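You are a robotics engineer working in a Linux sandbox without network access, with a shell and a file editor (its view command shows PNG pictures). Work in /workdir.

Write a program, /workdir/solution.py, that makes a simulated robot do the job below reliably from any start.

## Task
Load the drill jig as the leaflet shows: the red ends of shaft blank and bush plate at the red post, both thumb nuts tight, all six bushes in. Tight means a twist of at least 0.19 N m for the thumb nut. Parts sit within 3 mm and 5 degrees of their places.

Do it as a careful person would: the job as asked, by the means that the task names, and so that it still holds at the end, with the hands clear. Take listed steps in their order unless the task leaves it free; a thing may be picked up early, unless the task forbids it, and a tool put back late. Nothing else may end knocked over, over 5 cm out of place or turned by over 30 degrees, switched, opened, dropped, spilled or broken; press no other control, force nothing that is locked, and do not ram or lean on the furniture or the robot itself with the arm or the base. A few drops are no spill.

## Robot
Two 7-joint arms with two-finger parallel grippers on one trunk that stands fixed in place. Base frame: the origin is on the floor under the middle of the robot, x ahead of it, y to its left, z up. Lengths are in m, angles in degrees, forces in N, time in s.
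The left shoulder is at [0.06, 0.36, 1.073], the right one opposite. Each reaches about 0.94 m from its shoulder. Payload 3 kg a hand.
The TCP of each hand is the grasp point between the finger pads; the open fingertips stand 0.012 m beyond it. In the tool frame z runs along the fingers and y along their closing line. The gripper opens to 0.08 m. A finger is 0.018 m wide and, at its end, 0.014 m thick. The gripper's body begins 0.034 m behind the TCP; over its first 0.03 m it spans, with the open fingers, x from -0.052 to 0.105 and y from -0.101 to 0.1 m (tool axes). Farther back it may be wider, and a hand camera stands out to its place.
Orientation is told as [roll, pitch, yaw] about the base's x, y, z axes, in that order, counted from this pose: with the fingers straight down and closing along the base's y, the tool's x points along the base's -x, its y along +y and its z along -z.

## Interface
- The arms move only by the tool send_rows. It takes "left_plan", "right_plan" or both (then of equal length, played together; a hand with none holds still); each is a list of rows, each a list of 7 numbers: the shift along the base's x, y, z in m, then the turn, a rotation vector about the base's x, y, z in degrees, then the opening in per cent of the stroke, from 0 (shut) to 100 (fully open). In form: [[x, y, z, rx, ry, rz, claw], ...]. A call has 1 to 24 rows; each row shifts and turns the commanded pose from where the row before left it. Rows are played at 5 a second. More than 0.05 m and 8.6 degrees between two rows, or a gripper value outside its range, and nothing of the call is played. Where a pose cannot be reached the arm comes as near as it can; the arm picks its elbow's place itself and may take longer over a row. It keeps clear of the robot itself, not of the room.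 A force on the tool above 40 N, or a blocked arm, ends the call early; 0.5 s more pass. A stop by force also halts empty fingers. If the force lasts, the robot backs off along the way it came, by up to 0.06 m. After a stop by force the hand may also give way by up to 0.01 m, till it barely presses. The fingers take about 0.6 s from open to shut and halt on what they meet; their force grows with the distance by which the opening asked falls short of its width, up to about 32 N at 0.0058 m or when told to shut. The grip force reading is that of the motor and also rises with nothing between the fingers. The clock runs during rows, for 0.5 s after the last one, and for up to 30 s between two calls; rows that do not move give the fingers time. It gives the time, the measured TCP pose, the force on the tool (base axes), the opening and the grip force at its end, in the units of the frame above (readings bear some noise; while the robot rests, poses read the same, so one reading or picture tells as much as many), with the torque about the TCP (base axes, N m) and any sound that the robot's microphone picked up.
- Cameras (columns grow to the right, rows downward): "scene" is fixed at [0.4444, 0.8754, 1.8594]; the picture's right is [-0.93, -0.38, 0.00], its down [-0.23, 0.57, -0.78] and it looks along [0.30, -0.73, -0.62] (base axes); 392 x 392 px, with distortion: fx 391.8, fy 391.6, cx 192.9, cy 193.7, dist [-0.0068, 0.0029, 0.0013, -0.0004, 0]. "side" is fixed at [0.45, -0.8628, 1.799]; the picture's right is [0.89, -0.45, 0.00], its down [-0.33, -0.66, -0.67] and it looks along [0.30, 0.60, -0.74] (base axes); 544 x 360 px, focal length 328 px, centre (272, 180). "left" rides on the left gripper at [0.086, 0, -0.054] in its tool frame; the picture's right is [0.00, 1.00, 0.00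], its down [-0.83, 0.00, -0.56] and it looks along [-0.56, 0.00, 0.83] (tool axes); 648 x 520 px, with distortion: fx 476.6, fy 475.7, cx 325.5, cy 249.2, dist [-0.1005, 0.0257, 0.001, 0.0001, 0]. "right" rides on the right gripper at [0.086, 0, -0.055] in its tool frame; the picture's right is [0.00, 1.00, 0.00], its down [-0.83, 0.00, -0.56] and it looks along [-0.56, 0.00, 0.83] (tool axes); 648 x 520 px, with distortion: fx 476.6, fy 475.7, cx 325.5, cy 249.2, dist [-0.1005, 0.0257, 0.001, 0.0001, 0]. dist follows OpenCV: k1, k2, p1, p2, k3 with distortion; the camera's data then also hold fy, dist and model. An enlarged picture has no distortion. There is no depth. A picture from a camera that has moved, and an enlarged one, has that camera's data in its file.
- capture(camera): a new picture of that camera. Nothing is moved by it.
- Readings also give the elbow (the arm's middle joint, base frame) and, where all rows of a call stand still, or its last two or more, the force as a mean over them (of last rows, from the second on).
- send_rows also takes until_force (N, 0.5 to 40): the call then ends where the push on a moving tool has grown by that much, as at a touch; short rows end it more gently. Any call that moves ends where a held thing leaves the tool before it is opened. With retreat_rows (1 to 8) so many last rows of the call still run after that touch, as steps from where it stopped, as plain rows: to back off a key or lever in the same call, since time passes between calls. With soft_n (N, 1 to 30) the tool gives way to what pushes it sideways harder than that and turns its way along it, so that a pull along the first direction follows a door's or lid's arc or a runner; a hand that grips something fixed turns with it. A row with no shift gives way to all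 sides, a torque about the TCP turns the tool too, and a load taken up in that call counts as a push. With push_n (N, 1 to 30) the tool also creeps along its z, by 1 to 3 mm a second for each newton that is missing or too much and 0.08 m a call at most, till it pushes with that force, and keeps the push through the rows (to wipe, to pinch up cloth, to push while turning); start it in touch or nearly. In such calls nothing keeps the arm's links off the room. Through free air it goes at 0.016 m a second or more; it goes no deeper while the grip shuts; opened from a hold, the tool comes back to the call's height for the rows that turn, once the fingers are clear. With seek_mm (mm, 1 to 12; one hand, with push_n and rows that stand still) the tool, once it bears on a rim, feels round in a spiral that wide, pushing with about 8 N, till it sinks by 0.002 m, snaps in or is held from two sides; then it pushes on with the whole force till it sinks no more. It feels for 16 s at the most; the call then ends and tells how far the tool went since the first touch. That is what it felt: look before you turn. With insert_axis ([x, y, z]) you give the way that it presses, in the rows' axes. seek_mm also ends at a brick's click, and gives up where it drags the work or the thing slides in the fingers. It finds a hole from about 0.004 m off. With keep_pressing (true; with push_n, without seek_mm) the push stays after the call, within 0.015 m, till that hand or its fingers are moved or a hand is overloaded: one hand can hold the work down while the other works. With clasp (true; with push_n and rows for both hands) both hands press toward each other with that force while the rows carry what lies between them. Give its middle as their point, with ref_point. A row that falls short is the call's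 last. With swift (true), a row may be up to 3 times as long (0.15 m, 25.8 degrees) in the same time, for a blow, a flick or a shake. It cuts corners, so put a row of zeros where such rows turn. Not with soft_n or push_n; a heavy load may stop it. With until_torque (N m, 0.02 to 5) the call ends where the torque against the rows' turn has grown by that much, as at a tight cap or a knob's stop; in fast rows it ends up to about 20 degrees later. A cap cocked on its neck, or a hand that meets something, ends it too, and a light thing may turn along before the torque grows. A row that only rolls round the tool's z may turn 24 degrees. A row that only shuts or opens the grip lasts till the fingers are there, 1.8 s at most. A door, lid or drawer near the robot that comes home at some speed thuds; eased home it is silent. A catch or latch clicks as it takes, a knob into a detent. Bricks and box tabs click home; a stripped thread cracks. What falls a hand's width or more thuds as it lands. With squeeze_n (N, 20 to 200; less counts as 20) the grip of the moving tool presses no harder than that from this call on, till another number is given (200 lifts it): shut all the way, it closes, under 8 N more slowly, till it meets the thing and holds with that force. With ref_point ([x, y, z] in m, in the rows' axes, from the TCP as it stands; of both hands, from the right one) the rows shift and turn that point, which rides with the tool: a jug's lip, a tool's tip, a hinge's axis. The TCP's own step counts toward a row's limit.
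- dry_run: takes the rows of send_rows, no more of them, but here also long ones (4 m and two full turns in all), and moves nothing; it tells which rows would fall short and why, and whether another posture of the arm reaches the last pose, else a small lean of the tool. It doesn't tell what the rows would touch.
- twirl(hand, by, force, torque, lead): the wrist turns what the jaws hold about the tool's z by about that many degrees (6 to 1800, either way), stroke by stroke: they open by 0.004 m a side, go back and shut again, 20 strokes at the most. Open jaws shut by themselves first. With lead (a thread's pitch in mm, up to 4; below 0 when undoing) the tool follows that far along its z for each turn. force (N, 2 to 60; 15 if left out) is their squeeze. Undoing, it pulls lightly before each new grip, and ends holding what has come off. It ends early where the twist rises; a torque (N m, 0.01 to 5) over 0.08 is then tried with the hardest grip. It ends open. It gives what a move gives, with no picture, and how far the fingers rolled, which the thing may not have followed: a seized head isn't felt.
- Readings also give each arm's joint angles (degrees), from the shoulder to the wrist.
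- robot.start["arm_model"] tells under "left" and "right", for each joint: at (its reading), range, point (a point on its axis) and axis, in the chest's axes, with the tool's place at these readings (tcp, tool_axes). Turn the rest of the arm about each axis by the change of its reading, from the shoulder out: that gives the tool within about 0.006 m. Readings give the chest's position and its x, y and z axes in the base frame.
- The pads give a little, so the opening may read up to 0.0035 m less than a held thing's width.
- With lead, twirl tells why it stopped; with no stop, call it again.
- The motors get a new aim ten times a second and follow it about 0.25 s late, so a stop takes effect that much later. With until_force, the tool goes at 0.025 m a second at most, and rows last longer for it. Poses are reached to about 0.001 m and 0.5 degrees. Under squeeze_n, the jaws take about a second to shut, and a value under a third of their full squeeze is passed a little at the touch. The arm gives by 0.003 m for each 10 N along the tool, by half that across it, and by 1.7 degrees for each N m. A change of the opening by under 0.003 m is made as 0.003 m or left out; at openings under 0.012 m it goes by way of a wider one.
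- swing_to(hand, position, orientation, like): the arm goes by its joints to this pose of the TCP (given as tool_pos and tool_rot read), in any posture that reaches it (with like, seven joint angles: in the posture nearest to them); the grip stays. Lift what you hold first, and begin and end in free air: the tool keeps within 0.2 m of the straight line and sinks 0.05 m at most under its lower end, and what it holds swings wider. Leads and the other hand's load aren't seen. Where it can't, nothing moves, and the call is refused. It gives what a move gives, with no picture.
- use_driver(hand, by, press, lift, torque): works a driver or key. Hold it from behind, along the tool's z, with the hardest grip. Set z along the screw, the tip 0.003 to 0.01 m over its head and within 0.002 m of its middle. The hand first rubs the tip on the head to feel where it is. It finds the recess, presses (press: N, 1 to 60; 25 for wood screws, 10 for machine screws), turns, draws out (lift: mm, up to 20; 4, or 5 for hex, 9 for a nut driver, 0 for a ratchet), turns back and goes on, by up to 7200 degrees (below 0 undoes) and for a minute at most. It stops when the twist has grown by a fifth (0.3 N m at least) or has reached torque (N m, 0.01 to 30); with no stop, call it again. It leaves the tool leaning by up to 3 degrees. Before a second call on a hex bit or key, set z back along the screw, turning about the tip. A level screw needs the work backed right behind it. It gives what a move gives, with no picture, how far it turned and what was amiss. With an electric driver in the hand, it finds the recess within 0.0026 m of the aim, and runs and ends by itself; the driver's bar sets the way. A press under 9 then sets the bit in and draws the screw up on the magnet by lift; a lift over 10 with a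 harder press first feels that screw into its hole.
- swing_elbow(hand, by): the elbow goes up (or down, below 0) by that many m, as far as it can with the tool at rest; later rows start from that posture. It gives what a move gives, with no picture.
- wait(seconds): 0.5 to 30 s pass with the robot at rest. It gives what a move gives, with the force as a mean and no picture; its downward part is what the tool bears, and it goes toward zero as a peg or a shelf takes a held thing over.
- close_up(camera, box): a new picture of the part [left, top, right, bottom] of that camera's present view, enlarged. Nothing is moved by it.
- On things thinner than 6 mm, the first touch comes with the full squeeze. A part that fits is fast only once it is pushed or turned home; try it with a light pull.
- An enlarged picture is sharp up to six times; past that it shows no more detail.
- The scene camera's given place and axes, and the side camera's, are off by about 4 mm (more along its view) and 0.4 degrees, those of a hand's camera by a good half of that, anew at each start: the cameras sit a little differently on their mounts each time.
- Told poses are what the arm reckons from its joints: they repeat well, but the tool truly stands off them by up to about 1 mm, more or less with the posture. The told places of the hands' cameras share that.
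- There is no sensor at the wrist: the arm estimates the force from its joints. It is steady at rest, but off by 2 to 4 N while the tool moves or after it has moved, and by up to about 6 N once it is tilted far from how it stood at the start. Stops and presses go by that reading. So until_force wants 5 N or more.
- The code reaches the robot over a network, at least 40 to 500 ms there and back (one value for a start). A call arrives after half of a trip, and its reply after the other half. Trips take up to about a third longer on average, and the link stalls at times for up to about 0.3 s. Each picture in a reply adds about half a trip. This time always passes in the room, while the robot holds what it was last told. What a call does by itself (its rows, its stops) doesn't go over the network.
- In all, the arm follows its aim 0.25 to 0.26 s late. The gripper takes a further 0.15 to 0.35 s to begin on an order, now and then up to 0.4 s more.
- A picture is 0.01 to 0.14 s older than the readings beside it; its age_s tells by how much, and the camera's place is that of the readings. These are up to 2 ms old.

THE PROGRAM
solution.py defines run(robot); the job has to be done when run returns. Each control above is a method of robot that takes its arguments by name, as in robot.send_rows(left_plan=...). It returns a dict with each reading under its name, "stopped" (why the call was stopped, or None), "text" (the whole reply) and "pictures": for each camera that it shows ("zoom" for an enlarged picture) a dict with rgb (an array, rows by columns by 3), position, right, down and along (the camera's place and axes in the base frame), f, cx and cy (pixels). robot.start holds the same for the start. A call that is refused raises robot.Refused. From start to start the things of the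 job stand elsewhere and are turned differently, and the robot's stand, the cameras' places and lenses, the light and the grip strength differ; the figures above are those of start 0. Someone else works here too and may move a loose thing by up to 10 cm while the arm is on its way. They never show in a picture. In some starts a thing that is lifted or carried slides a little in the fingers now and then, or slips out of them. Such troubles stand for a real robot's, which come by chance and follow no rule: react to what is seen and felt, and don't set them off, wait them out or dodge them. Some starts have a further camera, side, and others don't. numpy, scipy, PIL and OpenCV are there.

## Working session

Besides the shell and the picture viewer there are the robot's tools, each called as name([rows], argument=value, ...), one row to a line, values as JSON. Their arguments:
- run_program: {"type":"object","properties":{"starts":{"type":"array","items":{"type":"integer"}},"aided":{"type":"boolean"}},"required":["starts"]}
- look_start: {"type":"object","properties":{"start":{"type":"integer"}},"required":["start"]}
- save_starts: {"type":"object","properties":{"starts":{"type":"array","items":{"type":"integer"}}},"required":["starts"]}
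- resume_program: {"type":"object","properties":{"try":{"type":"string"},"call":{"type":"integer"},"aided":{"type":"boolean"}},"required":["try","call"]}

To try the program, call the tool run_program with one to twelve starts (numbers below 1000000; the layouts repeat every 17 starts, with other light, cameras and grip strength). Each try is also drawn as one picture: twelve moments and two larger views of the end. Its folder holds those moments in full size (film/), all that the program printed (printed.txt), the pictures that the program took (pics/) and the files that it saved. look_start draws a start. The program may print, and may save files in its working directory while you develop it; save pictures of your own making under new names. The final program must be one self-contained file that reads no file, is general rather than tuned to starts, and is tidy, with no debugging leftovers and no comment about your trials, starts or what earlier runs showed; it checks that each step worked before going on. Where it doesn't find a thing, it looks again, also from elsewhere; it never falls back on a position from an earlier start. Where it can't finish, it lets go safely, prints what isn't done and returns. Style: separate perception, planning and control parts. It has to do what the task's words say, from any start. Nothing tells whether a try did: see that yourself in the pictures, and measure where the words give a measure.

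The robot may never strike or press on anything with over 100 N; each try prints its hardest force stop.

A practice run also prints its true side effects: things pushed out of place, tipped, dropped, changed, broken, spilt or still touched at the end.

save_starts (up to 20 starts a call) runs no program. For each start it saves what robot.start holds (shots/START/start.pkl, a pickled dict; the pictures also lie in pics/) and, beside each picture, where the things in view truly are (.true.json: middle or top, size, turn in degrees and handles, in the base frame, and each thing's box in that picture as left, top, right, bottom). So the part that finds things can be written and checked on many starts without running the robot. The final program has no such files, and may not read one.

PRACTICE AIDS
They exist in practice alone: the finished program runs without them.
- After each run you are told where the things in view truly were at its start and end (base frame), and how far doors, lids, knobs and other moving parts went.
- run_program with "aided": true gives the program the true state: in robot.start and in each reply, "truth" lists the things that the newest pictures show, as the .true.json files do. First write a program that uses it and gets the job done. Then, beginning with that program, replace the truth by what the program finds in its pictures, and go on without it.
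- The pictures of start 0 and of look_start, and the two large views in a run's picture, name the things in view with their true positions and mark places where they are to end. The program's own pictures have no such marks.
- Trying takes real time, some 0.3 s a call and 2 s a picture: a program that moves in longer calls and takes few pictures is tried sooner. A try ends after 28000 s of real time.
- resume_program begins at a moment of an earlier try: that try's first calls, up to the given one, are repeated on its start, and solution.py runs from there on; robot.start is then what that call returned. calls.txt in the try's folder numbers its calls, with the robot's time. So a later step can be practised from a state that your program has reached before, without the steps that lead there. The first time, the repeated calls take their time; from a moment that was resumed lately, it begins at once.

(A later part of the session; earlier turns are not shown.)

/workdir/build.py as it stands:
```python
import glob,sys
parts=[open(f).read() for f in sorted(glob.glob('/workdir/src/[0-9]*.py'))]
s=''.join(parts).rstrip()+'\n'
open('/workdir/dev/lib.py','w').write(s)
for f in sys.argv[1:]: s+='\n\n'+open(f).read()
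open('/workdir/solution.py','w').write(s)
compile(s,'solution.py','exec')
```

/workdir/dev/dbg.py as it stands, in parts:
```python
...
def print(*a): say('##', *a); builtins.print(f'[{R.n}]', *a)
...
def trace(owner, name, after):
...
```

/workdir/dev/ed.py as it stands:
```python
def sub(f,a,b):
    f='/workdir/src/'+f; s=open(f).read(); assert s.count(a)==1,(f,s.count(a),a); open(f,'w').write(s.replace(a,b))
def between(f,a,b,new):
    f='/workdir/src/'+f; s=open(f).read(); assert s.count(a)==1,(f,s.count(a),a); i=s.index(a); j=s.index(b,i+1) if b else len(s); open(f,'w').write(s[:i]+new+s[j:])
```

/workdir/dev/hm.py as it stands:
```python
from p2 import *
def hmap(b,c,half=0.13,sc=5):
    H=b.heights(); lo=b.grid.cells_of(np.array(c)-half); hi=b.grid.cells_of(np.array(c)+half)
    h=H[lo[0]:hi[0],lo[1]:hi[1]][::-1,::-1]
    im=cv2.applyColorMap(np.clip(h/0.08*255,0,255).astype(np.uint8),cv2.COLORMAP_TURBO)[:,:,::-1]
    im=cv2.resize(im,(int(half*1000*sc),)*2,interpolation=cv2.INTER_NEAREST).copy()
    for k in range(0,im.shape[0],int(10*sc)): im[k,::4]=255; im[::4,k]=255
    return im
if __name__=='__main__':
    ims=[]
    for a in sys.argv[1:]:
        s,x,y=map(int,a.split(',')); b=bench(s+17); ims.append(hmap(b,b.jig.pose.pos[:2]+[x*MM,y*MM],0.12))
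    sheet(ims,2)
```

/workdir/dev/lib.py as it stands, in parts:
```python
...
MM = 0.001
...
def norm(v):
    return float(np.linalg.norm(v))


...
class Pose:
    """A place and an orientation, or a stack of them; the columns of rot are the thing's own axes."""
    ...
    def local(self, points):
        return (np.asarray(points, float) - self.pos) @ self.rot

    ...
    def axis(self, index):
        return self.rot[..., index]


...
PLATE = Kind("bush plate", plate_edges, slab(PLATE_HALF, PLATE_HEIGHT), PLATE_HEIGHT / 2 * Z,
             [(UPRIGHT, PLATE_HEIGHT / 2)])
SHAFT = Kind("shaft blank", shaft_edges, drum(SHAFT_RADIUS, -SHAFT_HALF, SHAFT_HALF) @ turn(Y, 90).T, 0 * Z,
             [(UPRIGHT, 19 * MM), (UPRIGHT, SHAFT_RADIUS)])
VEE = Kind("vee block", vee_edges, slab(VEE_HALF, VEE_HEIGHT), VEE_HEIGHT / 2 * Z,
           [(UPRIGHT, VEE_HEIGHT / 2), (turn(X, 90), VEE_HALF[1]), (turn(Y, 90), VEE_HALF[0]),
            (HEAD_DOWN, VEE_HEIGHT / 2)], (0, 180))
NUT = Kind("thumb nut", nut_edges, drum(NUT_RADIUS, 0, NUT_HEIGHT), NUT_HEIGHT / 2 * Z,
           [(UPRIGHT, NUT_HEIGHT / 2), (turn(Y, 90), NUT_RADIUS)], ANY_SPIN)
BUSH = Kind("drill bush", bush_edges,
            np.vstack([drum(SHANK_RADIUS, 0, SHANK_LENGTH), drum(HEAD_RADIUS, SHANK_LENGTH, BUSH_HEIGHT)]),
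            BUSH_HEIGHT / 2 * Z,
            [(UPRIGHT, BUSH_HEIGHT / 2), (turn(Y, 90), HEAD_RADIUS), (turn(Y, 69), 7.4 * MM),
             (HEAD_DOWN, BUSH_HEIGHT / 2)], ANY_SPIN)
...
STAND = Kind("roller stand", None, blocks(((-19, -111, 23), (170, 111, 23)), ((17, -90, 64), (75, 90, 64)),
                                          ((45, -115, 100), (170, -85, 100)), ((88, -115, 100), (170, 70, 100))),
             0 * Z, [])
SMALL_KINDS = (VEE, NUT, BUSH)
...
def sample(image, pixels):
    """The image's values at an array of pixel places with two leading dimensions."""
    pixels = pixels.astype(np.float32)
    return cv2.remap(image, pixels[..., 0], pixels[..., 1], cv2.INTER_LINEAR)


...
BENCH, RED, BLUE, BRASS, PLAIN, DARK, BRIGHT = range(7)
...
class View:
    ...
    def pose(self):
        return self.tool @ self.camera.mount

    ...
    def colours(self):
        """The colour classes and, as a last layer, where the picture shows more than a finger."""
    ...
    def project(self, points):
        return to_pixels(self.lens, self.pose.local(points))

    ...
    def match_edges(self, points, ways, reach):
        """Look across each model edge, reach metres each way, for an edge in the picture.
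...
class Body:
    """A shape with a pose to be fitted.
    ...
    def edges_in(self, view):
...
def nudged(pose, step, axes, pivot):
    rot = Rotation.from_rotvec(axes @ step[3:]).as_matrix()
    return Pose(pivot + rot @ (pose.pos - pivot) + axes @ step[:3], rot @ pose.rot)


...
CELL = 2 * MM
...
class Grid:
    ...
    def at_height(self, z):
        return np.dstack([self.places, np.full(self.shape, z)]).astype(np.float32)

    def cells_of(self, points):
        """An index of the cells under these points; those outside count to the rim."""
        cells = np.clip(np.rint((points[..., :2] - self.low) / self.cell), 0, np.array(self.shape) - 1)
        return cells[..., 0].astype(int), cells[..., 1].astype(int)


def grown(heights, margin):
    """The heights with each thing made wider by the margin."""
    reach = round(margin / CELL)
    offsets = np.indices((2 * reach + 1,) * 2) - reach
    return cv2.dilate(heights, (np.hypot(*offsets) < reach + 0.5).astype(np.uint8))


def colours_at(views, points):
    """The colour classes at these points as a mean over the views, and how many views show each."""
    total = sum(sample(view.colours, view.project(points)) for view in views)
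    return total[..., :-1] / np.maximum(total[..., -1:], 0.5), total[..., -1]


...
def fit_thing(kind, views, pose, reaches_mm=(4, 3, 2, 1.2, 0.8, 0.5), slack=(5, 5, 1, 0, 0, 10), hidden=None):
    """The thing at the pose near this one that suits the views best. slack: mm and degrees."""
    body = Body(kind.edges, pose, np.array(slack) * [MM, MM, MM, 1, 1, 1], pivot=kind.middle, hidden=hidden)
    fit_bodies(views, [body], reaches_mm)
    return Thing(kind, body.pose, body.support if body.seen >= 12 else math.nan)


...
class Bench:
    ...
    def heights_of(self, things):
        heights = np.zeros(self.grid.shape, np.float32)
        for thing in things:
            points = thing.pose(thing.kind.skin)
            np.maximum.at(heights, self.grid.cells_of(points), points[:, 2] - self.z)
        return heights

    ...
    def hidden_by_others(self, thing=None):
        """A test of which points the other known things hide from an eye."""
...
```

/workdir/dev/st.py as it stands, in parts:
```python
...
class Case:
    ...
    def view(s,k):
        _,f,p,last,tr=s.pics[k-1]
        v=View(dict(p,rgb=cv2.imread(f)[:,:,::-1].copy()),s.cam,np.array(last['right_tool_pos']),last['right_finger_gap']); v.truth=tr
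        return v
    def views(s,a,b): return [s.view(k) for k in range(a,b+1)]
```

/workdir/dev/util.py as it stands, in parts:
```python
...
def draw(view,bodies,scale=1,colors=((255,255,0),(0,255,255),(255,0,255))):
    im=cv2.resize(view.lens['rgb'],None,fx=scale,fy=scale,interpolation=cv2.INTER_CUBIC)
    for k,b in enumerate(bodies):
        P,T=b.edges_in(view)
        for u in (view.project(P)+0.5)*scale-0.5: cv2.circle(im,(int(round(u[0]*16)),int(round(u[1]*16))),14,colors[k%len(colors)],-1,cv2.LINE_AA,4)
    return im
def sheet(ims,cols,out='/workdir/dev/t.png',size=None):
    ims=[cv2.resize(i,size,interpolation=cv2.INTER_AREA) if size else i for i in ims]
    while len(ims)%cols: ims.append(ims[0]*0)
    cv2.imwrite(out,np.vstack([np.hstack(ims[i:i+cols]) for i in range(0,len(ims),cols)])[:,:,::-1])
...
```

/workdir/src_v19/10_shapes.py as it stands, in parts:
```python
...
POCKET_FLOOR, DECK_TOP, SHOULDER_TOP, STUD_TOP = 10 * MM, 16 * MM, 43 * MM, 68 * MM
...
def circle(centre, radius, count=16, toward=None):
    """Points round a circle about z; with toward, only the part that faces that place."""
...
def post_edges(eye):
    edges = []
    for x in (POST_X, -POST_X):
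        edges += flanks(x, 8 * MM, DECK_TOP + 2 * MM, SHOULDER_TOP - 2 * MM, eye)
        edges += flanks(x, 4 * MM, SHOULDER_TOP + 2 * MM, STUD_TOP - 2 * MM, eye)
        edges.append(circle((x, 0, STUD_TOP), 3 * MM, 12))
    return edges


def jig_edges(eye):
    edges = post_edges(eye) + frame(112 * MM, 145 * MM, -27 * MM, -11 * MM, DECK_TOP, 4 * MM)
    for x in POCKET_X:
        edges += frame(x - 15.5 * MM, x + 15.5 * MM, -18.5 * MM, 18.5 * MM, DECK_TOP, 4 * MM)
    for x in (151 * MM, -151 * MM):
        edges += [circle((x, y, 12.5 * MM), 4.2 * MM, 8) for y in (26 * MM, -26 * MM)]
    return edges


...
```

```bash
cd /workdir/runs && for s in 1 5 9 10 12 14 15 16; do grep -h "insert off" 020_start$s/trace.txt | sed 's/.*goal \[\([^]]*\)\].*/\1/' | awk '{printf "%5.1f ",$3} END {print ""}'; done; cd ../dev; python3 - <<'E'
from ed import *
sub('10_shapes.py',"edges.append(circle((x, 0, STUD_TOP), 3 * MM, 12))","edges.append(circle((x, 0, STUD_TOP - 0.4 * MM), 3 * MM, 12))")
sub('10_shapes.py',"-18.5 * MM, 18.5 * MM, DECK_TOP, 4 * MM)","-18.5 * MM, 18.5 * MM, DECK_TOP - 1 * MM, 4 * MM)")
sub('10_shapes.py',"circle((x, y, 12.5 * MM), 4.2 * MM, 8)","circle((x, y, 12 * MM), 4.2 * MM, 8)")
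E
cd .. && python3 build.py dev/dbg.py && cd dev && python3 t31.py
```

```text
  0.2   0.9   0.8   1.2   8.4   8.3   3.2   3.0   1.2  -1.2   1.3   1.5 
  1.9   0.9   0.6   0.8   8.6   8.4   2.7  -0.1   1.2   1.2   0.3   1.2 
  0.5   1.2   1.2   0.8   8.4   9.1   0.5   1.5   1.1   1.7   1.1   4.5 
 -0.0   0.7   0.3   0.4   8.1   8.7   0.6   0.9   0.4   1.0   0.3   1.1 
  1.2   1.1   1.0   1.5   8.6   8.8   0.3   1.0   1.5   0.2   1.4   1.6 
  0.5   0.3   1.2   1.5   8.2   8.4   2.4  -0.1  -0.1   1.3   1.8   1.2 
  0.4   0.7   0.2   1.2   8.7   9.1   0.8   1.1   1.0   2.7   0.5   1.2 
  0.6   1.0   0.7   0.9   8.3   8.8   2.1   0.3   0.6  -0.1   1.0   2.2 
1 [ 0.8  0.5  0.1  0.   1.1 -0.3  0.4]
3 [-1.2 -1.1 -1.7 -1.9 -0.9 -2.3 -2. ]
4 [ 0.   0.1 -0.1 -0.4  0.5 -1.  -0.4]
5 [ 0.1 -0.  -0.3 -0.5  0.4 -0.9 -0.6]
9 [ 0.2  0.1 -0.3 -0.3  0.7 -0.9 -0.1]
10 [ 0.  -0.2 -0.3 -0.5  0.3 -1.2 -0.2]
11 [-0.1 -0.1 -0.2 -0.3  0.4 -1.2 -0.2]
12 [-0.5 -0.3 -0.7 -0.9  0.  -1.6 -0.9]
13 [ 0.   0.1 -0.3 -0.4  0.3 -1.  -0.2]
14 [ 0.1  0.  -0.1 -0.4  0.8 -1.  -0.1]
15 [-0.  -0.2 -0.3 -0.5  0.4 -1.  -0.2]
16 [-0.1  0.1 -0.6 -0.7  0.3 -1.1 -0.4]
```

```bash
cd /workdir/dev && cat > t32.py <<'E'
from st import *
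import time
MARKS = {VEE: (DARK, VEE.middle, 11 * MM), NUT: (BRASS, NUT.middle, 6 * MM), BUSH: (BRIGHT, 14 * MM * Z, 5 * MM),
         SHAFT: (RED, 110 * MM * X, 3 * MM), PLATE: (RED, np.array([104, 0, 6]) * MM, 5 * MM)}
def cover(b,view):
    pts=np.vstack([t.pose(t.kind.skin) for t in b.things if t.kind is not STAND])
    px=np.rint(view.project(pts)).astype(int); ok=np.all((px>=0)&(px<view.size),axis=1)
    depth=np.full(view.size[::-1],9,np.float32)
    np.minimum.at(depth,(px[ok,1],px[ok,0]),view.pose.local(pts[ok])[:,2].astype(np.float32))
    return cv2.erode(depth,np.ones((5,5)))
def volume(b,kind,views,occl):
    colour,_,radius=MARKS[kind]; levels=np.arange(2,90,3)*MM
    layers=[np.dstack([v.colours[...,colour],v.colours[...,BENCH],v.colours[...,-1],cover(b,v)]) for v in views]
    out=[]
    for z in levels:
        pts=b.grid.at_height(b.z+z); tot=0
        for v,l in zip(views,layers):
            s=sample(l,v.project(pts))
            if occl: s=s*(s[...,3]>v.pose.local(pts)[...,2]-2*MM)[...,None]
            tot=tot+s
        out.append((tot[...,0]-0.0*tot[...,1])/np.maximum(tot[...,2],2))
    return np.dstack(out),levels
def spots(b,kind,vol,levels,n=8):
    r=MARKS[kind][2]; sig=np.array([1/CELL,1/CELL,1/(3*MM)])*r
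    known=grown(b.heights_of(b.things),2*MM)
    big=grown(ndimage.grey_opening(b.clutter,size=(15,15)),4*MM)
    free=(levels>np.where(known>0,known+2*MM,0)[...,None])&(b.area&(big<50*MM))[...,None]
    sc=ndimage.gaussian_filter(vol*free,0.6*sig,mode='constant')-ndimage.gaussian_filter(vol,2.0*sig,mode='nearest')
    peaks=np.argwhere((sc==ndimage.maximum_filter(sc,7))&(sc>0.05)&free)
    peaks=sorted(peaks,key=lambda p:-sc[tuple(p)])[:n]
    return [(np.array([*b.grid.places[i,j],b.z+levels[k]]),sc[i,j,k]) for i,j,k in peaks]
if __name__=='__main__':
  for case,kind,a,true in (((20,4,140),VEE,48,(728,-318,819)),((20,11,122),VEE,44,(666,-187,831)),((20,13,213),SHAFT,72,(602,-279,835)),((20,3,336),BUSH,79,(701,-111,808))):
    c=Case(*case); b=c.b; V=c.views(a,a+12); print(case,true,[t.kind.name for t in b.things])
    for occl in (0,1):
        t0=time.time(); vol,levels=volume(b,kind,V,occl)
        print(occl,' '.join(f'{np.round(p*1000).astype(int)}{s:.2f}' for p,s in spots(b,kind,vol,levels)),f'{time.time()-t0:.0f}s')
E
python3 t32.py
```

```text
(20, 4, 140) (728, -318, 819) ['jig', 'roller stand', 'rack', 'vee block', 'shaft blank', 'cradle', 'bush plate', 'thumb nut', 'thumb nut', 'drill bush', 'drill bush', 'drill bush', 'drill bush', 'drill bush', 'drill bush']
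0 [ 734 -316  822]0.53 [492 100 837]0.50 [490  34 843]0.42 [ 488 -100  834]0.39 [ 752 -560  879]0.33 [ 486 -260  837]0.31 [628  14 864]0.31 [ 498 -298  843]0.28 2s
1 [ 732 -316  822]0.55 [492 100 837]0.50 [490  34 843]0.42 [ 488 -100  834]0.39 [ 676 -384  828]0.38 [590   2 828]0.38 [ 672 -162  828]0.37 [654   4 828]0.35 3s
(20, 11, 122) (666, -187, 831) ['jig', 'roller stand', 'rack', 'vee block', 'shaft blank', 'cradle', 'bush plate', 'thumb nut', 'thumb nut', 'drill bush', 'drill bush', 'drill bush', 'drill bush', 'drill bush', 'drill bush']
0 [493 106 840]0.50 [ 663 -194  834]0.46 [489  34 843]0.41 [ 487 -100  837]0.41 [ 487 -258  840]0.32 [ 745 -564  870]0.31 [ 673 -292  852]0.29 [627  16 864]0.29 3s
1 [ 665 -194  831]0.57 [493 106 840]0.50 [ 487 -100  837]0.41 [489  34 843]0.41 [591 -20 828]0.40 [ 673 -292  852]0.37 [651 -22 828]0.35 [653   0 828]0.35 3s
(20, 13, 213) (602, -279, 835) ['jig', 'roller stand', 'vee block', 'vee block', 'cradle', 'bush plate', 'thumb nut', 'thumb nut', 'drill bush', 'drill bush', 'drill bush', 'drill bush', 'drill bush', 'rack', 'drill bush']
0 [580 160 867]0.60 [576 146 876]0.57 [ 622 -372  861]0.56 [ 628 -394  864]0.56 [492 102 807]0.48 [592 174 828]0.48 [498  86 807]0.46 [590 156 831]0.45 2s
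1 [580 160 867]0.60 [576 146 876]0.57 [ 622 -372  861]0.56 [ 628 -394  864]0.56 [492 102 807]0.48 [592 174 828]0.48 [498  86 807]0.46 [590 156 831]0.45 3s
(20, 3, 336) (701, -111, 808) ['jig', 'roller stand', 'rack', 'vee block', 'shaft blank', 'cradle', 'bush plate', 'thumb nut', 'thumb nut', 'drill bush', 'drill bush', 'drill bush', 'drill bush', 'vee block', 'drill bush']
0 [569  64 809]0.54 [543  68 809]0.54 [599  68 809]0.52 [ 785 -528  881]0.47 [ 761 -628  845]0.47 [ 697 -106  812]0.46 [ 781 -548  860]0.46 [515  64 812]0.45 2s
1 [569  64 809]0.54 [543  68 809]0.54 [599  68 809]0.52 [ 697 -106  812]0.50 [633  30 827]0.48 [ 785 -528  881]0.47 [585 -40 830]0.47 [741   6 824]0.47 3s
```

```bash
cd /workdir/dev && cat > t33.py <<'E'
from t32 import *
TUMBLE={VEE:(180,90,180),NUT:(180,180,0),BUSH:(180,180,0),SHAFT:(180,30,0),PLATE:(180,30,80)}
def paint(kind,p):
    x=p[:,0]
    if kind is SHAFT: return np.where(x>95*MM,RED,PLAIN)
    if kind is PLATE: return np.where(abs(x-104*MM)<12*MM,RED,BLUE)
    return np.full(len(p),MARKS[kind][0])
def climb(kind,spot,views,count=300,steps=100):
    draws=np.random.default_rng(0); mark=MARKS[kind][1]; lim=np.array(TUMBLE[kind])
    near=np.linalg.norm(kind.skin-mark,axis=1)<25*MM
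    pts=np.vstack([draws.choice(kind.skin,40),draws.choice(kind.skin[near],30)])
    cls=paint(kind,pts)
    def judge(s):
        rots=Rotation.from_euler('ZYX',s[:,3:],degrees=True).as_matrix()
        col,_=colours_at(views,spot+s[:,None,:3]+(pts-mark)@rots.transpose(0,2,1))
        return col[:,np.arange(len(pts)),cls].mean(axis=1)-np.linalg.norm(s[:,:3],axis=1),rots
    s=np.hstack([np.zeros((count,3)),draws.uniform(-1,1,(count,3))*lim]); sc=judge(s)[0]
    for k in np.geomspace(1,0.03,steps):
        n=s+k*draws.normal(0,1,s.shape)*np.r_[[5*MM]*3,[25]*3]
        n[:,4:]=np.clip(n[:,4:],-lim[1:],lim[1:])
        ns=judge(n)[0]; bt=ns>sc; s[bt]=n[bt]; sc[bt]=ns[bt]
    rots=judge(s)[1]; o=np.argsort(-sc)
    return [Pose(spot+s[i,:3]-rots[i]@mark,rots[i]) for i in o],sc[o]
if __name__=='__main__':
  ims=[]
  for case,kind,vs,spot in (((20,4,140),VEE,(61,62),(734,-316,822)),((20,11,122),VEE,(42,43),(663,-194,834)),((20,13,213),SHAFT,(72,84),(622,-372,861)),((20,3,336),BUSH,(77,78),(697,-106,812)),((20,3,336),BUSH,(92,93),(569,64,809))):
    c=Case(*case); b=c.b; V=c.views(*vs); t0=time.time()
    poses,sc=climb(kind,np.array(spot)*MM,V); t1=time.time(); hid=b.hidden_by_others()
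    sl=(5,5,5,15,15,15) if kind in SMALL_KINDS else (5,5,5,3,3,3)
    fits=[fit_thing(kind,V,p,slack=sl,hidden=hid) for p in poses[:80]]
    sup=np.nan_to_num([f.support for f in fits]); o=np.argsort(-sup)
    print(case,f'{t1-t0:.0f}s {time.time()-t1:.0f}s','colour',sc[[0,10,40,79]],'support',sup[o[[0,1,2,5,10,20]]],'rank',o[:8])
    f=fits[o[0]]; print(f.middle*1000,Rotation.from_matrix(f.pose.rot).as_euler('ZYX',degrees=True),sc[o[0]])
    ims.append(draw(V[1],[Body(kind.edges,f.pose,[0]*6)]))
  sheet(ims,3,size=(486,390))
E
python3 t33.py
```

```text
(20, 4, 140) 0s 3s colour [0.99 0.99 0.99 0.98] support [0.88 0.54 0.54 0.4  0.33 0.27] rank [69 75 77 76 78 52 35 17]
[ 728.81 -317.62  819.12] [115.83 -23.18  -0.47] 0.9834783958136606
(20, 11, 122) 0s 3s colour [0.99 0.99 0.98 0.97] support [0.97 0.95 0.72 0.68 0.67 0.6 ] rank [42 41 67 29 17 15 31 44]
[ 665.89 -187.3   830.96] [-93.77  -0.71   0.12] 0.9827444904346163
(20, 13, 213) 2s 9s colour [0.9  0.9  0.87 0.86] support [0.35 0.32 0.3  0.26 0.25 0.24] rank [40 33 27 16 69 25 48 43]
[ 616.42 -284.84  809.7 ] [-85.14 -28.91  -0.92] 0.8736149492025167
(20, 3, 336) 0s 2s colour [0.61 0.6  0.58 0.56] support [0.52 0.5  0.49 0.47 0.45 0.42] rank [44 73 70 53  7 57 28 37]
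[ 699.5  -107.98  807.61] [ 136.56    9.87 -178.8 ] 0.5775033432405183
(20, 3, 336) 0s 2s colour [0.57 0.55 0.53 0.52] support [0.52 0.51 0.49 0.48 0.47 0.43] rank [71 22 44 30  1 40 75  3]
[568.96  64.75 809.03] [-159.77    3.43  173.69] 0.5225490899698696
```

View /workdir/dev/t.png

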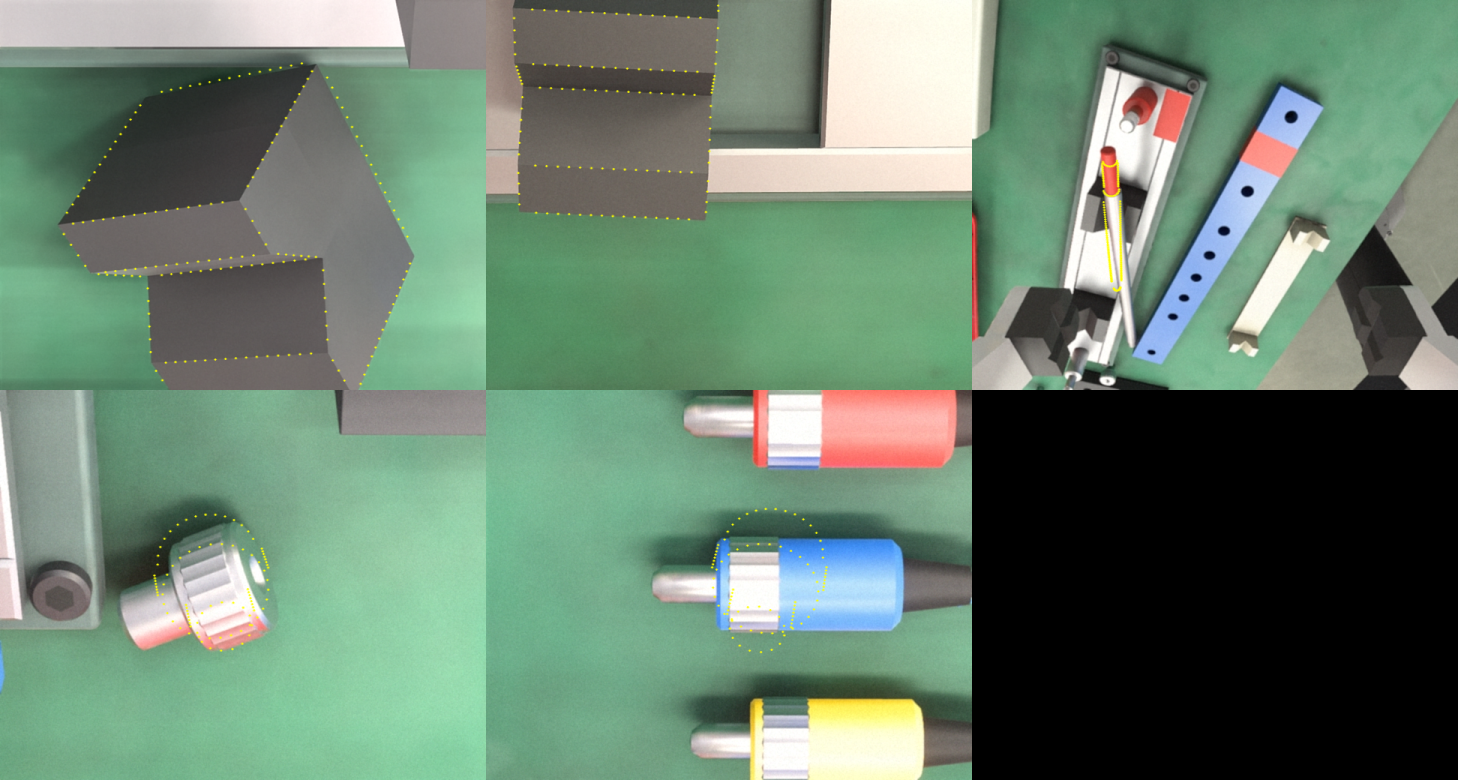

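```bash
cd /workdir/dev && cat > t34.py <<'E'
from t33 import *
def starts(b,kind,spot,views,draws,count=30000,keep=200,sig=4):
    mark=MARKS[kind][1]; lim=np.array(TUMBLE[kind])
    near=np.linalg.norm(kind.skin-mark,axis=1)<25*MM
    pts=np.vstack([draws.choice(kind.skin,70),draws.choice(kind.skin[near],30)])
    rots=Rotation.from_euler('ZYX',draws.uniform(-1,1,(count,3))*lim,degrees=True).as_matrix()
    pos=spot+draws.normal(0,sig*MM,(count,3))-rots@mark
    P=pos[:,None]+pts@rots.transpose(0,2,1)
    tops=b.z+b.heights_of(b.things)
    gap=(P[...,2]-tops[b.grid.cells_of(P)]).min(axis=1)
    ok=np.flatnonzero((gap>-3*MM)&(gap<4*MM))
    col,_=colours_at(views,P[ok])
    sc=col[:,np.arange(len(pts)),paint(kind,pts)].mean(axis=1)
    return [Pose(pos[i],rots[i]) for i in ok[np.argsort(-sc)[:keep]]],len(ok)
CASES=(((20,4,140),VEE,(61,62),(734,-316,822),(728.8,-317.6,819.1)),((20,11,122),VEE,(42,43),(663,-194,834),(666,-187.3,831)),((20,13,213),SHAFT,(72,84),(622,-372,861),(602,-279,835)),((20,3,336),BUSH,(77,78),(697,-106,812),(700.5,-111,808)))
if __name__=='__main__':
  for case,kind,vs,spot,true in CASES:
   c=Case(*case); b=c.b; V=c.views(*vs); hid=b.hidden_by_others()
   for count,reach in ((30000,(4,3,2,1.2,.8,.5)),(30000,(7,5,3,2,1.2,.8,.5)),(1500,(7,5,3,2,1.2,.8,.5))):
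    if count<5000 and kind not in SMALL_KINDS: continue
    t0=time.time()
    poses,n=starts(b,kind,np.array(spot)*MM,V,np.random.default_rng(0),count); t1=time.time()
    sl=(5,5,5,15,15,15) if kind in SMALL_KINDS else (5,5,5,3,3,3)
    fits=[fit_thing(kind,V,p,reach,slack=sl,hidden=hid) for p in poses]
    sup=np.nan_to_num([f.support for f in fits]); o=np.argsort(-sup); f=fits[o[0]]
    print(case,count,n,f'{t1-t0:.0f}s {time.time()-t1:.0f}s','support',sup[o[[0,1,2,5,10,20]]],'rank',o[:6],f.middle*1000-true,flush=True)
E
python3 t34.py
```

```text
(20, 4, 140) 30000 15706 1s 6s support [0.88 0.88 0.88 0.8  0.75 0.36] rank [ 37 159 194 193  92  39] [ 0.01 -0.02  0.02]
(20, 4, 140) 30000 15706 0s 10s support [0.88 0.88 0.88 0.8  0.8  0.54] rank [ 37 116 193 194 159  92] [ 0.01 -0.02  0.02]
(20, 4, 140) 1500 786 0s 11s support [0.88 0.88 0.88 0.8  0.8  0.33] rank [  8  43  61 125 185  28] [ 0.01 -0.02  0.02]
(20, 11, 122) 30000 14221 1s 7s support [0.94 0.93 0.8  0.71 0.68 0.62] rank [185  48 111 152  64 158] [-0.1   0.14 -0.03]
(20, 11, 122) 30000 14221 0s 9s support [0.93 0.93 0.8  0.71 0.69 0.62] rank [ 48 185 111 152  26  34] [-0.1   0.14 -0.03]
(20, 11, 122) 1500 715 0s 9s support [0.94 0.94 0.93 0.7  0.67 0.6 ] rank [ 7 34 19 84 60  0] [-0.1   0.13 -0.03]
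(20, 13, 213) 30000 1148 1s 25s support [0.33 0.33 0.32 0.26 0.23 0.2 ] rank [15  6  7 20 14 40] [-2.28  1.17  6.28]
(20, 13, 213) 30000 1148 0s 30s support [0.53 0.52 0.42 0.35 0.25 0.22] rank [14  6 28 17 20  7] [ 0.26 -0.05 -0.34]
(20, 3, 336) 30000 12945 0s 4s support [0.52 0.52 0.52 0.51 0.49 0.46] rank [ 29 119 196 183 164  93] [-2.17  2.67  2.13]
(20, 3, 336) 30000 12945 0s 6s support [0.72 0.52 0.51 0.5  0.48 0.46] rank [195  44  42 194 119 170] [ 0.4   0.17 -0.87]
(20, 3, 336) 1500 639 0s 7s support [0.79 0.78 0.77 0.75 0.57 0.49] rank [177 197 134 126 114 179] [-0.23 -0.18  0.08]
```

```bash
cd /workdir/runs && cat > ../dev/sup.py <<'E'
import re,sys,glob,collections,numpy as np
D=collections.defaultdict(list)
for run in sys.argv[1:]:
  for f in glob.glob(f'/workdir/runs/{run}_*/trace.txt'):
    for l in open(f):
        m=re.search(r'(recognise|again \d).*?(vee block|shaft blank|bush plate|thumb nut|drill bush) \[[^\]]*\] up (\S+) s(\S+) err \[([^\]]*)\]',l)
        if m:
            e=np.linalg.norm([float(v) for v in m[5].split()][:2]); up=float(m[3])
            D[(m[1],m[2],'up' if up>.9 else 'down' if up<-.9 else 'side','true' if e<3 else 'FALSE')].append(float(m[4]))
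for k,v in sorted(D.items()): v=np.array(v); print(k,len(v),np.round(np.sort(v)[:5],2),np.round(np.nanmedian(v),2),np.round(np.nanmax(v),2))
E
python3 ../dev/sup.py 018 019 020
```

```text
('again 1', 'bush plate', 'up', 'true') 9 [0.93 0.97 0.99 0.99 0.99] 0.99 1.0
('again 1', 'drill bush', 'down', 'FALSE') 1 [0.03] 0.03 0.03
('again 1', 'drill bush', 'side', 'FALSE') 9 [0.33 0.36 0.47 0.5  0.53] 0.53 0.57
('again 1', 'drill bush', 'side', 'true') 21 [0.38 0.44 0.48 0.56 0.61] 0.85 0.97
('again 1', 'drill bush', 'up', 'true') 50 [0.   0.08 0.08 0.09 0.17] 0.92 1.0
('again 1', 'shaft blank', 'up', 'true') 10 [0.85 0.89 0.89 0.93 0.93] 0.94 0.97
('again 1', 'thumb nut', 'up', 'true') 18 [0.81 0.87 0.9  0.91 0.91] 0.95 1.0
('again 1', 'vee block', 'up', 'FALSE') 2 [0.01 0.02] 0.02 0.02
('again 1', 'vee block', 'up', 'true') 25 [0.87 0.91 0.94 0.96 0.97] 0.99 1.0
('again 2', 'drill bush', 'down', 'true') 1 [0.81] 0.81 0.81
('again 2', 'drill bush', 'side', 'FALSE') 4 [0.47 0.48 0.49 0.52] 0.48 0.52
('again 2', 'drill bush', 'side', 'true') 3 [0.51 0.63 0.82] 0.63 0.82
('again 2', 'drill bush', 'up', 'true') 6 [0.82 0.86 0.86 0.96 0.97] 0.91 0.98
('again 2', 'vee block', 'up', 'FALSE') 2 [0.01 0.04] 0.02 0.04
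('recognise', 'bush plate', 'up', 'true') 38 [0.6  0.62 0.66 0.72 0.76] 0.83 0.98
('recognise', 'drill bush', 'down', 'true') 13 [0.68 0.7  0.71 0.72 0.73] 0.73 0.77
('recognise', 'drill bush', 'side', 'FALSE') 9 [0.51 0.52 0.52 0.53 0.53] 0.53 0.57
('recognise', 'drill bush', 'side', 'true') 71 [0.55 0.55 0.7  0.71 0.71] 0.84 0.95
('recognise', 'drill bush', 'up', 'true') 143 [0.66 0.71 0.72 0.73 0.74] 0.91 1.0
('recognise', 'shaft blank', 'up', 'true') 27 [0.57 0.59 0.6  0.62 0.63] 0.66 0.73
('recognise', 'thumb nut', 'side', 'FALSE') 9 [0.48 0.49 0.49 0.5  0.57] 0.57 0.78
('recognise', 'thumb nut', 'up', 'true') 54 [0.68 0.69 0.72 0.72 0.73] 0.86 0.97
('recognise', 'vee block', 'up', 'FALSE') 3 [0.52 0.57 0.63] 0.57 0.63
('recognise', 'vee block', 'up', 'true') 61 [0.73 0.75 0.77 0.79 0.81] 0.95 1.0
```

```bash
cd /workdir/runs && grep -h "recognise thumb" 018*/trace.txt 019*/trace.txt 020*/trace.txt | grep -v "up 1.00" | grep -v None | cut -c1-170 | head; cd ../dev; cat > t35.py <<'E'
from t34 import *
def search(b,kind,spot,V,hid):
    draws=np.random.default_rng(0); small=kind in SMALL_KINDS
    poses,n=starts(b,kind,spot,V,draws,1500 if small else 30000,keep=250 if small else 80)
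    sl=(5,5,5,15,15,15) if small else (5,5,5,0,3,3); fits=[]
    for r in range(3):
        fits+=[fit_thing(kind,V,p,(7,5,3,2,1.2,.8,.5) if r==0 else (3,2,1.2,.8,.5),slack=sl,hidden=hid) for p in poses]
        fits.sort(key=lambda f:-np.nan_to_num(f.support))
        print('  ',r,np.round([f.support for f in fits[:4]],2),fits[0].middle*1000,fits[0].pose.axis(2))
        poses=[nudged(f.pose,draws.normal(0,1,6)*np.r_[[2*MM]*3,np.radians(sl[3:])*.7],np.eye(3),f.middle) for f in fits[:8] for _ in range(6)]
    return fits[0]
def strict(f,V,hid):
    out=[]
    for reach in (.5,1,1.5):
        B=Body(f.kind.edges,f.pose,[0]*6,hidden=hid); m=np.concatenate([v.match_edges(*B.edges_in(v),reach*MM)[0] for v in V]); out+=[(abs(m)<.35*MM).mean(),(abs(m)<.2*MM).mean()]
    return np.array(out)
c=Case(20,3,336); b=c.b; hid=b.hidden_by_others()
for vs,spot in (((77,78),(697,-106,812)),((92,93),(569,64,809)),((92,93,94),(569,64,809)),((95,96),(569,64,809))):
    V=[c.view(k) for k in vs]; f=search(b,BUSH,np.array(spot)*MM,V,hid); print(vs,strict(f,V,hid))
E
python3 t35.py
```

```text
[461 p101 1291s] recognise thumb nut guess [653.6  76.  807.1] -> thumb nut [651.5  76.1 814. ] up 0.00 s0.50 err [-70.5 222.1 -48. ] tilt 0 yaw 1.0 
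[502 p117 1396s] recognise thumb nut guess [651.5  76.1 814. ] -> thumb nut [650.9  76.4 814.5] up 0.00 s0.48 err [-71.1 222.4 -47.5] tilt 0 yaw 1.0 
[507 p119 1415s] recognise thumb nut guess [650.9  76.4 814.5] -> thumb nut [650.9  76.3 814.2] up 0.00 s0.49 err [-71.1 222.3 -47.8] tilt 0 yaw 1.0 
[649 p184 1732s] recognise thumb nut guess [651.6  76.  807.1] -> thumb nut [651.6  76.4 813.9] up 0.00 s0.49 err [-70.4 222.4 -48.1] tilt 0 yaw 1.0 
[692 p203 1843s] recognise thumb nut guess [ 573.6 -346.   807.1] -> thumb nut [ 575.  -350.5  813.8] up 0.00 s0.74 err [-147.    63.5  -48.2] tilt 0 yaw 150.0 
[697 p205 1858s] recognise thumb nut guess [ 575.  -350.5  813.8] -> thumb nut [ 575.3 -348.5  813.5] up 0.00 s0.78 err [-146.7   65.5  -48.5] tilt 0 yaw 150.0 
[702 p207 1874s] recognise thumb nut guess [ 575.3 -348.5  813.5] -> thumb nut [ 574.9 -350.5  814.5] up 0.00 s0.65 err [-147.1   63.5  -47.5] tilt 0 yaw 150.0 
[707 p209 1890s] recognise thumb nut guess [ 574.9 -350.5  814.5] -> thumb nut [ 575.1 -349.3  813.9] up 0.00 s0.57 err [-146.9   64.7  -48.1] tilt 0 yaw 150.0 
[712 p211 1907s] recognise thumb nut guess [ 575.1 -349.3  813.9] -> thumb nut [ 575.2 -350.4  813.7] up 0.00 s0.67 err [-146.8   63.6  -48.3] tilt 0 yaw 150.0 
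   0 [0.79 0.78 0.77 0.77] [ 700.27 -111.18  808.08] [-0.42  0.91 -0.  ]
   1 [0.8 0.8 0.8 0.8] [ 699.82 -111.25  808.88] [-0.4   0.92 -0.  ]
   2 [0.81 0.8  0.8  0.8 ] [ 700.26 -111.14  808.16] [-0.41  0.91  0.01]
(77, 78) [0.86 0.65 0.7  0.5  0.61 0.42]
   0 [0.53 0.53 0.52 0.51] [568.78  64.72 807.24] [ 0.02  0.16 -0.99]
   1 [0.53 0.53 0.53 0.53] [568.78  64.72 807.24] [ 0.02  0.16 -0.99]
   2 [0.57 0.53 0.53 0.53] [572.56  58.39 798.33] [-0.1   0.99  0.06]
(92, 93) [0.57 0.43 0.51 0.37 0.49 0.35]
   0 [0.58 0.49 0.48 0.48] [571.27  58.73 801.36] [ 0.12  0.99 -0.03]
   1 [0.58 0.55 0.49 0.48] [571.27  58.73 801.36] [ 0.12  0.99 -0.03]
   2 [0.6  0.58 0.55 0.54] [571.15  58.5  801.48] [ 0.12  0.99 -0.09]
(92, 93, 94) [0.61 0.43 0.58 0.39 0.52 0.34]
   0 [0.56 0.55 0.54 0.54] [569.26  64.6  808.49] [ 0.01  0.1  -0.99]
   1 [0.56 0.55 0.54 0.54] [569.26  64.6  808.49] [ 0.01  0.1  -0.99]
   2 [0.56 0.55 0.54 0.54] [569.26  64.6  808.49] [ 0.01  0.1  -0.99]
(95, 96) [0.51 0.35 0.42 0.23 0.32 0.16]
```

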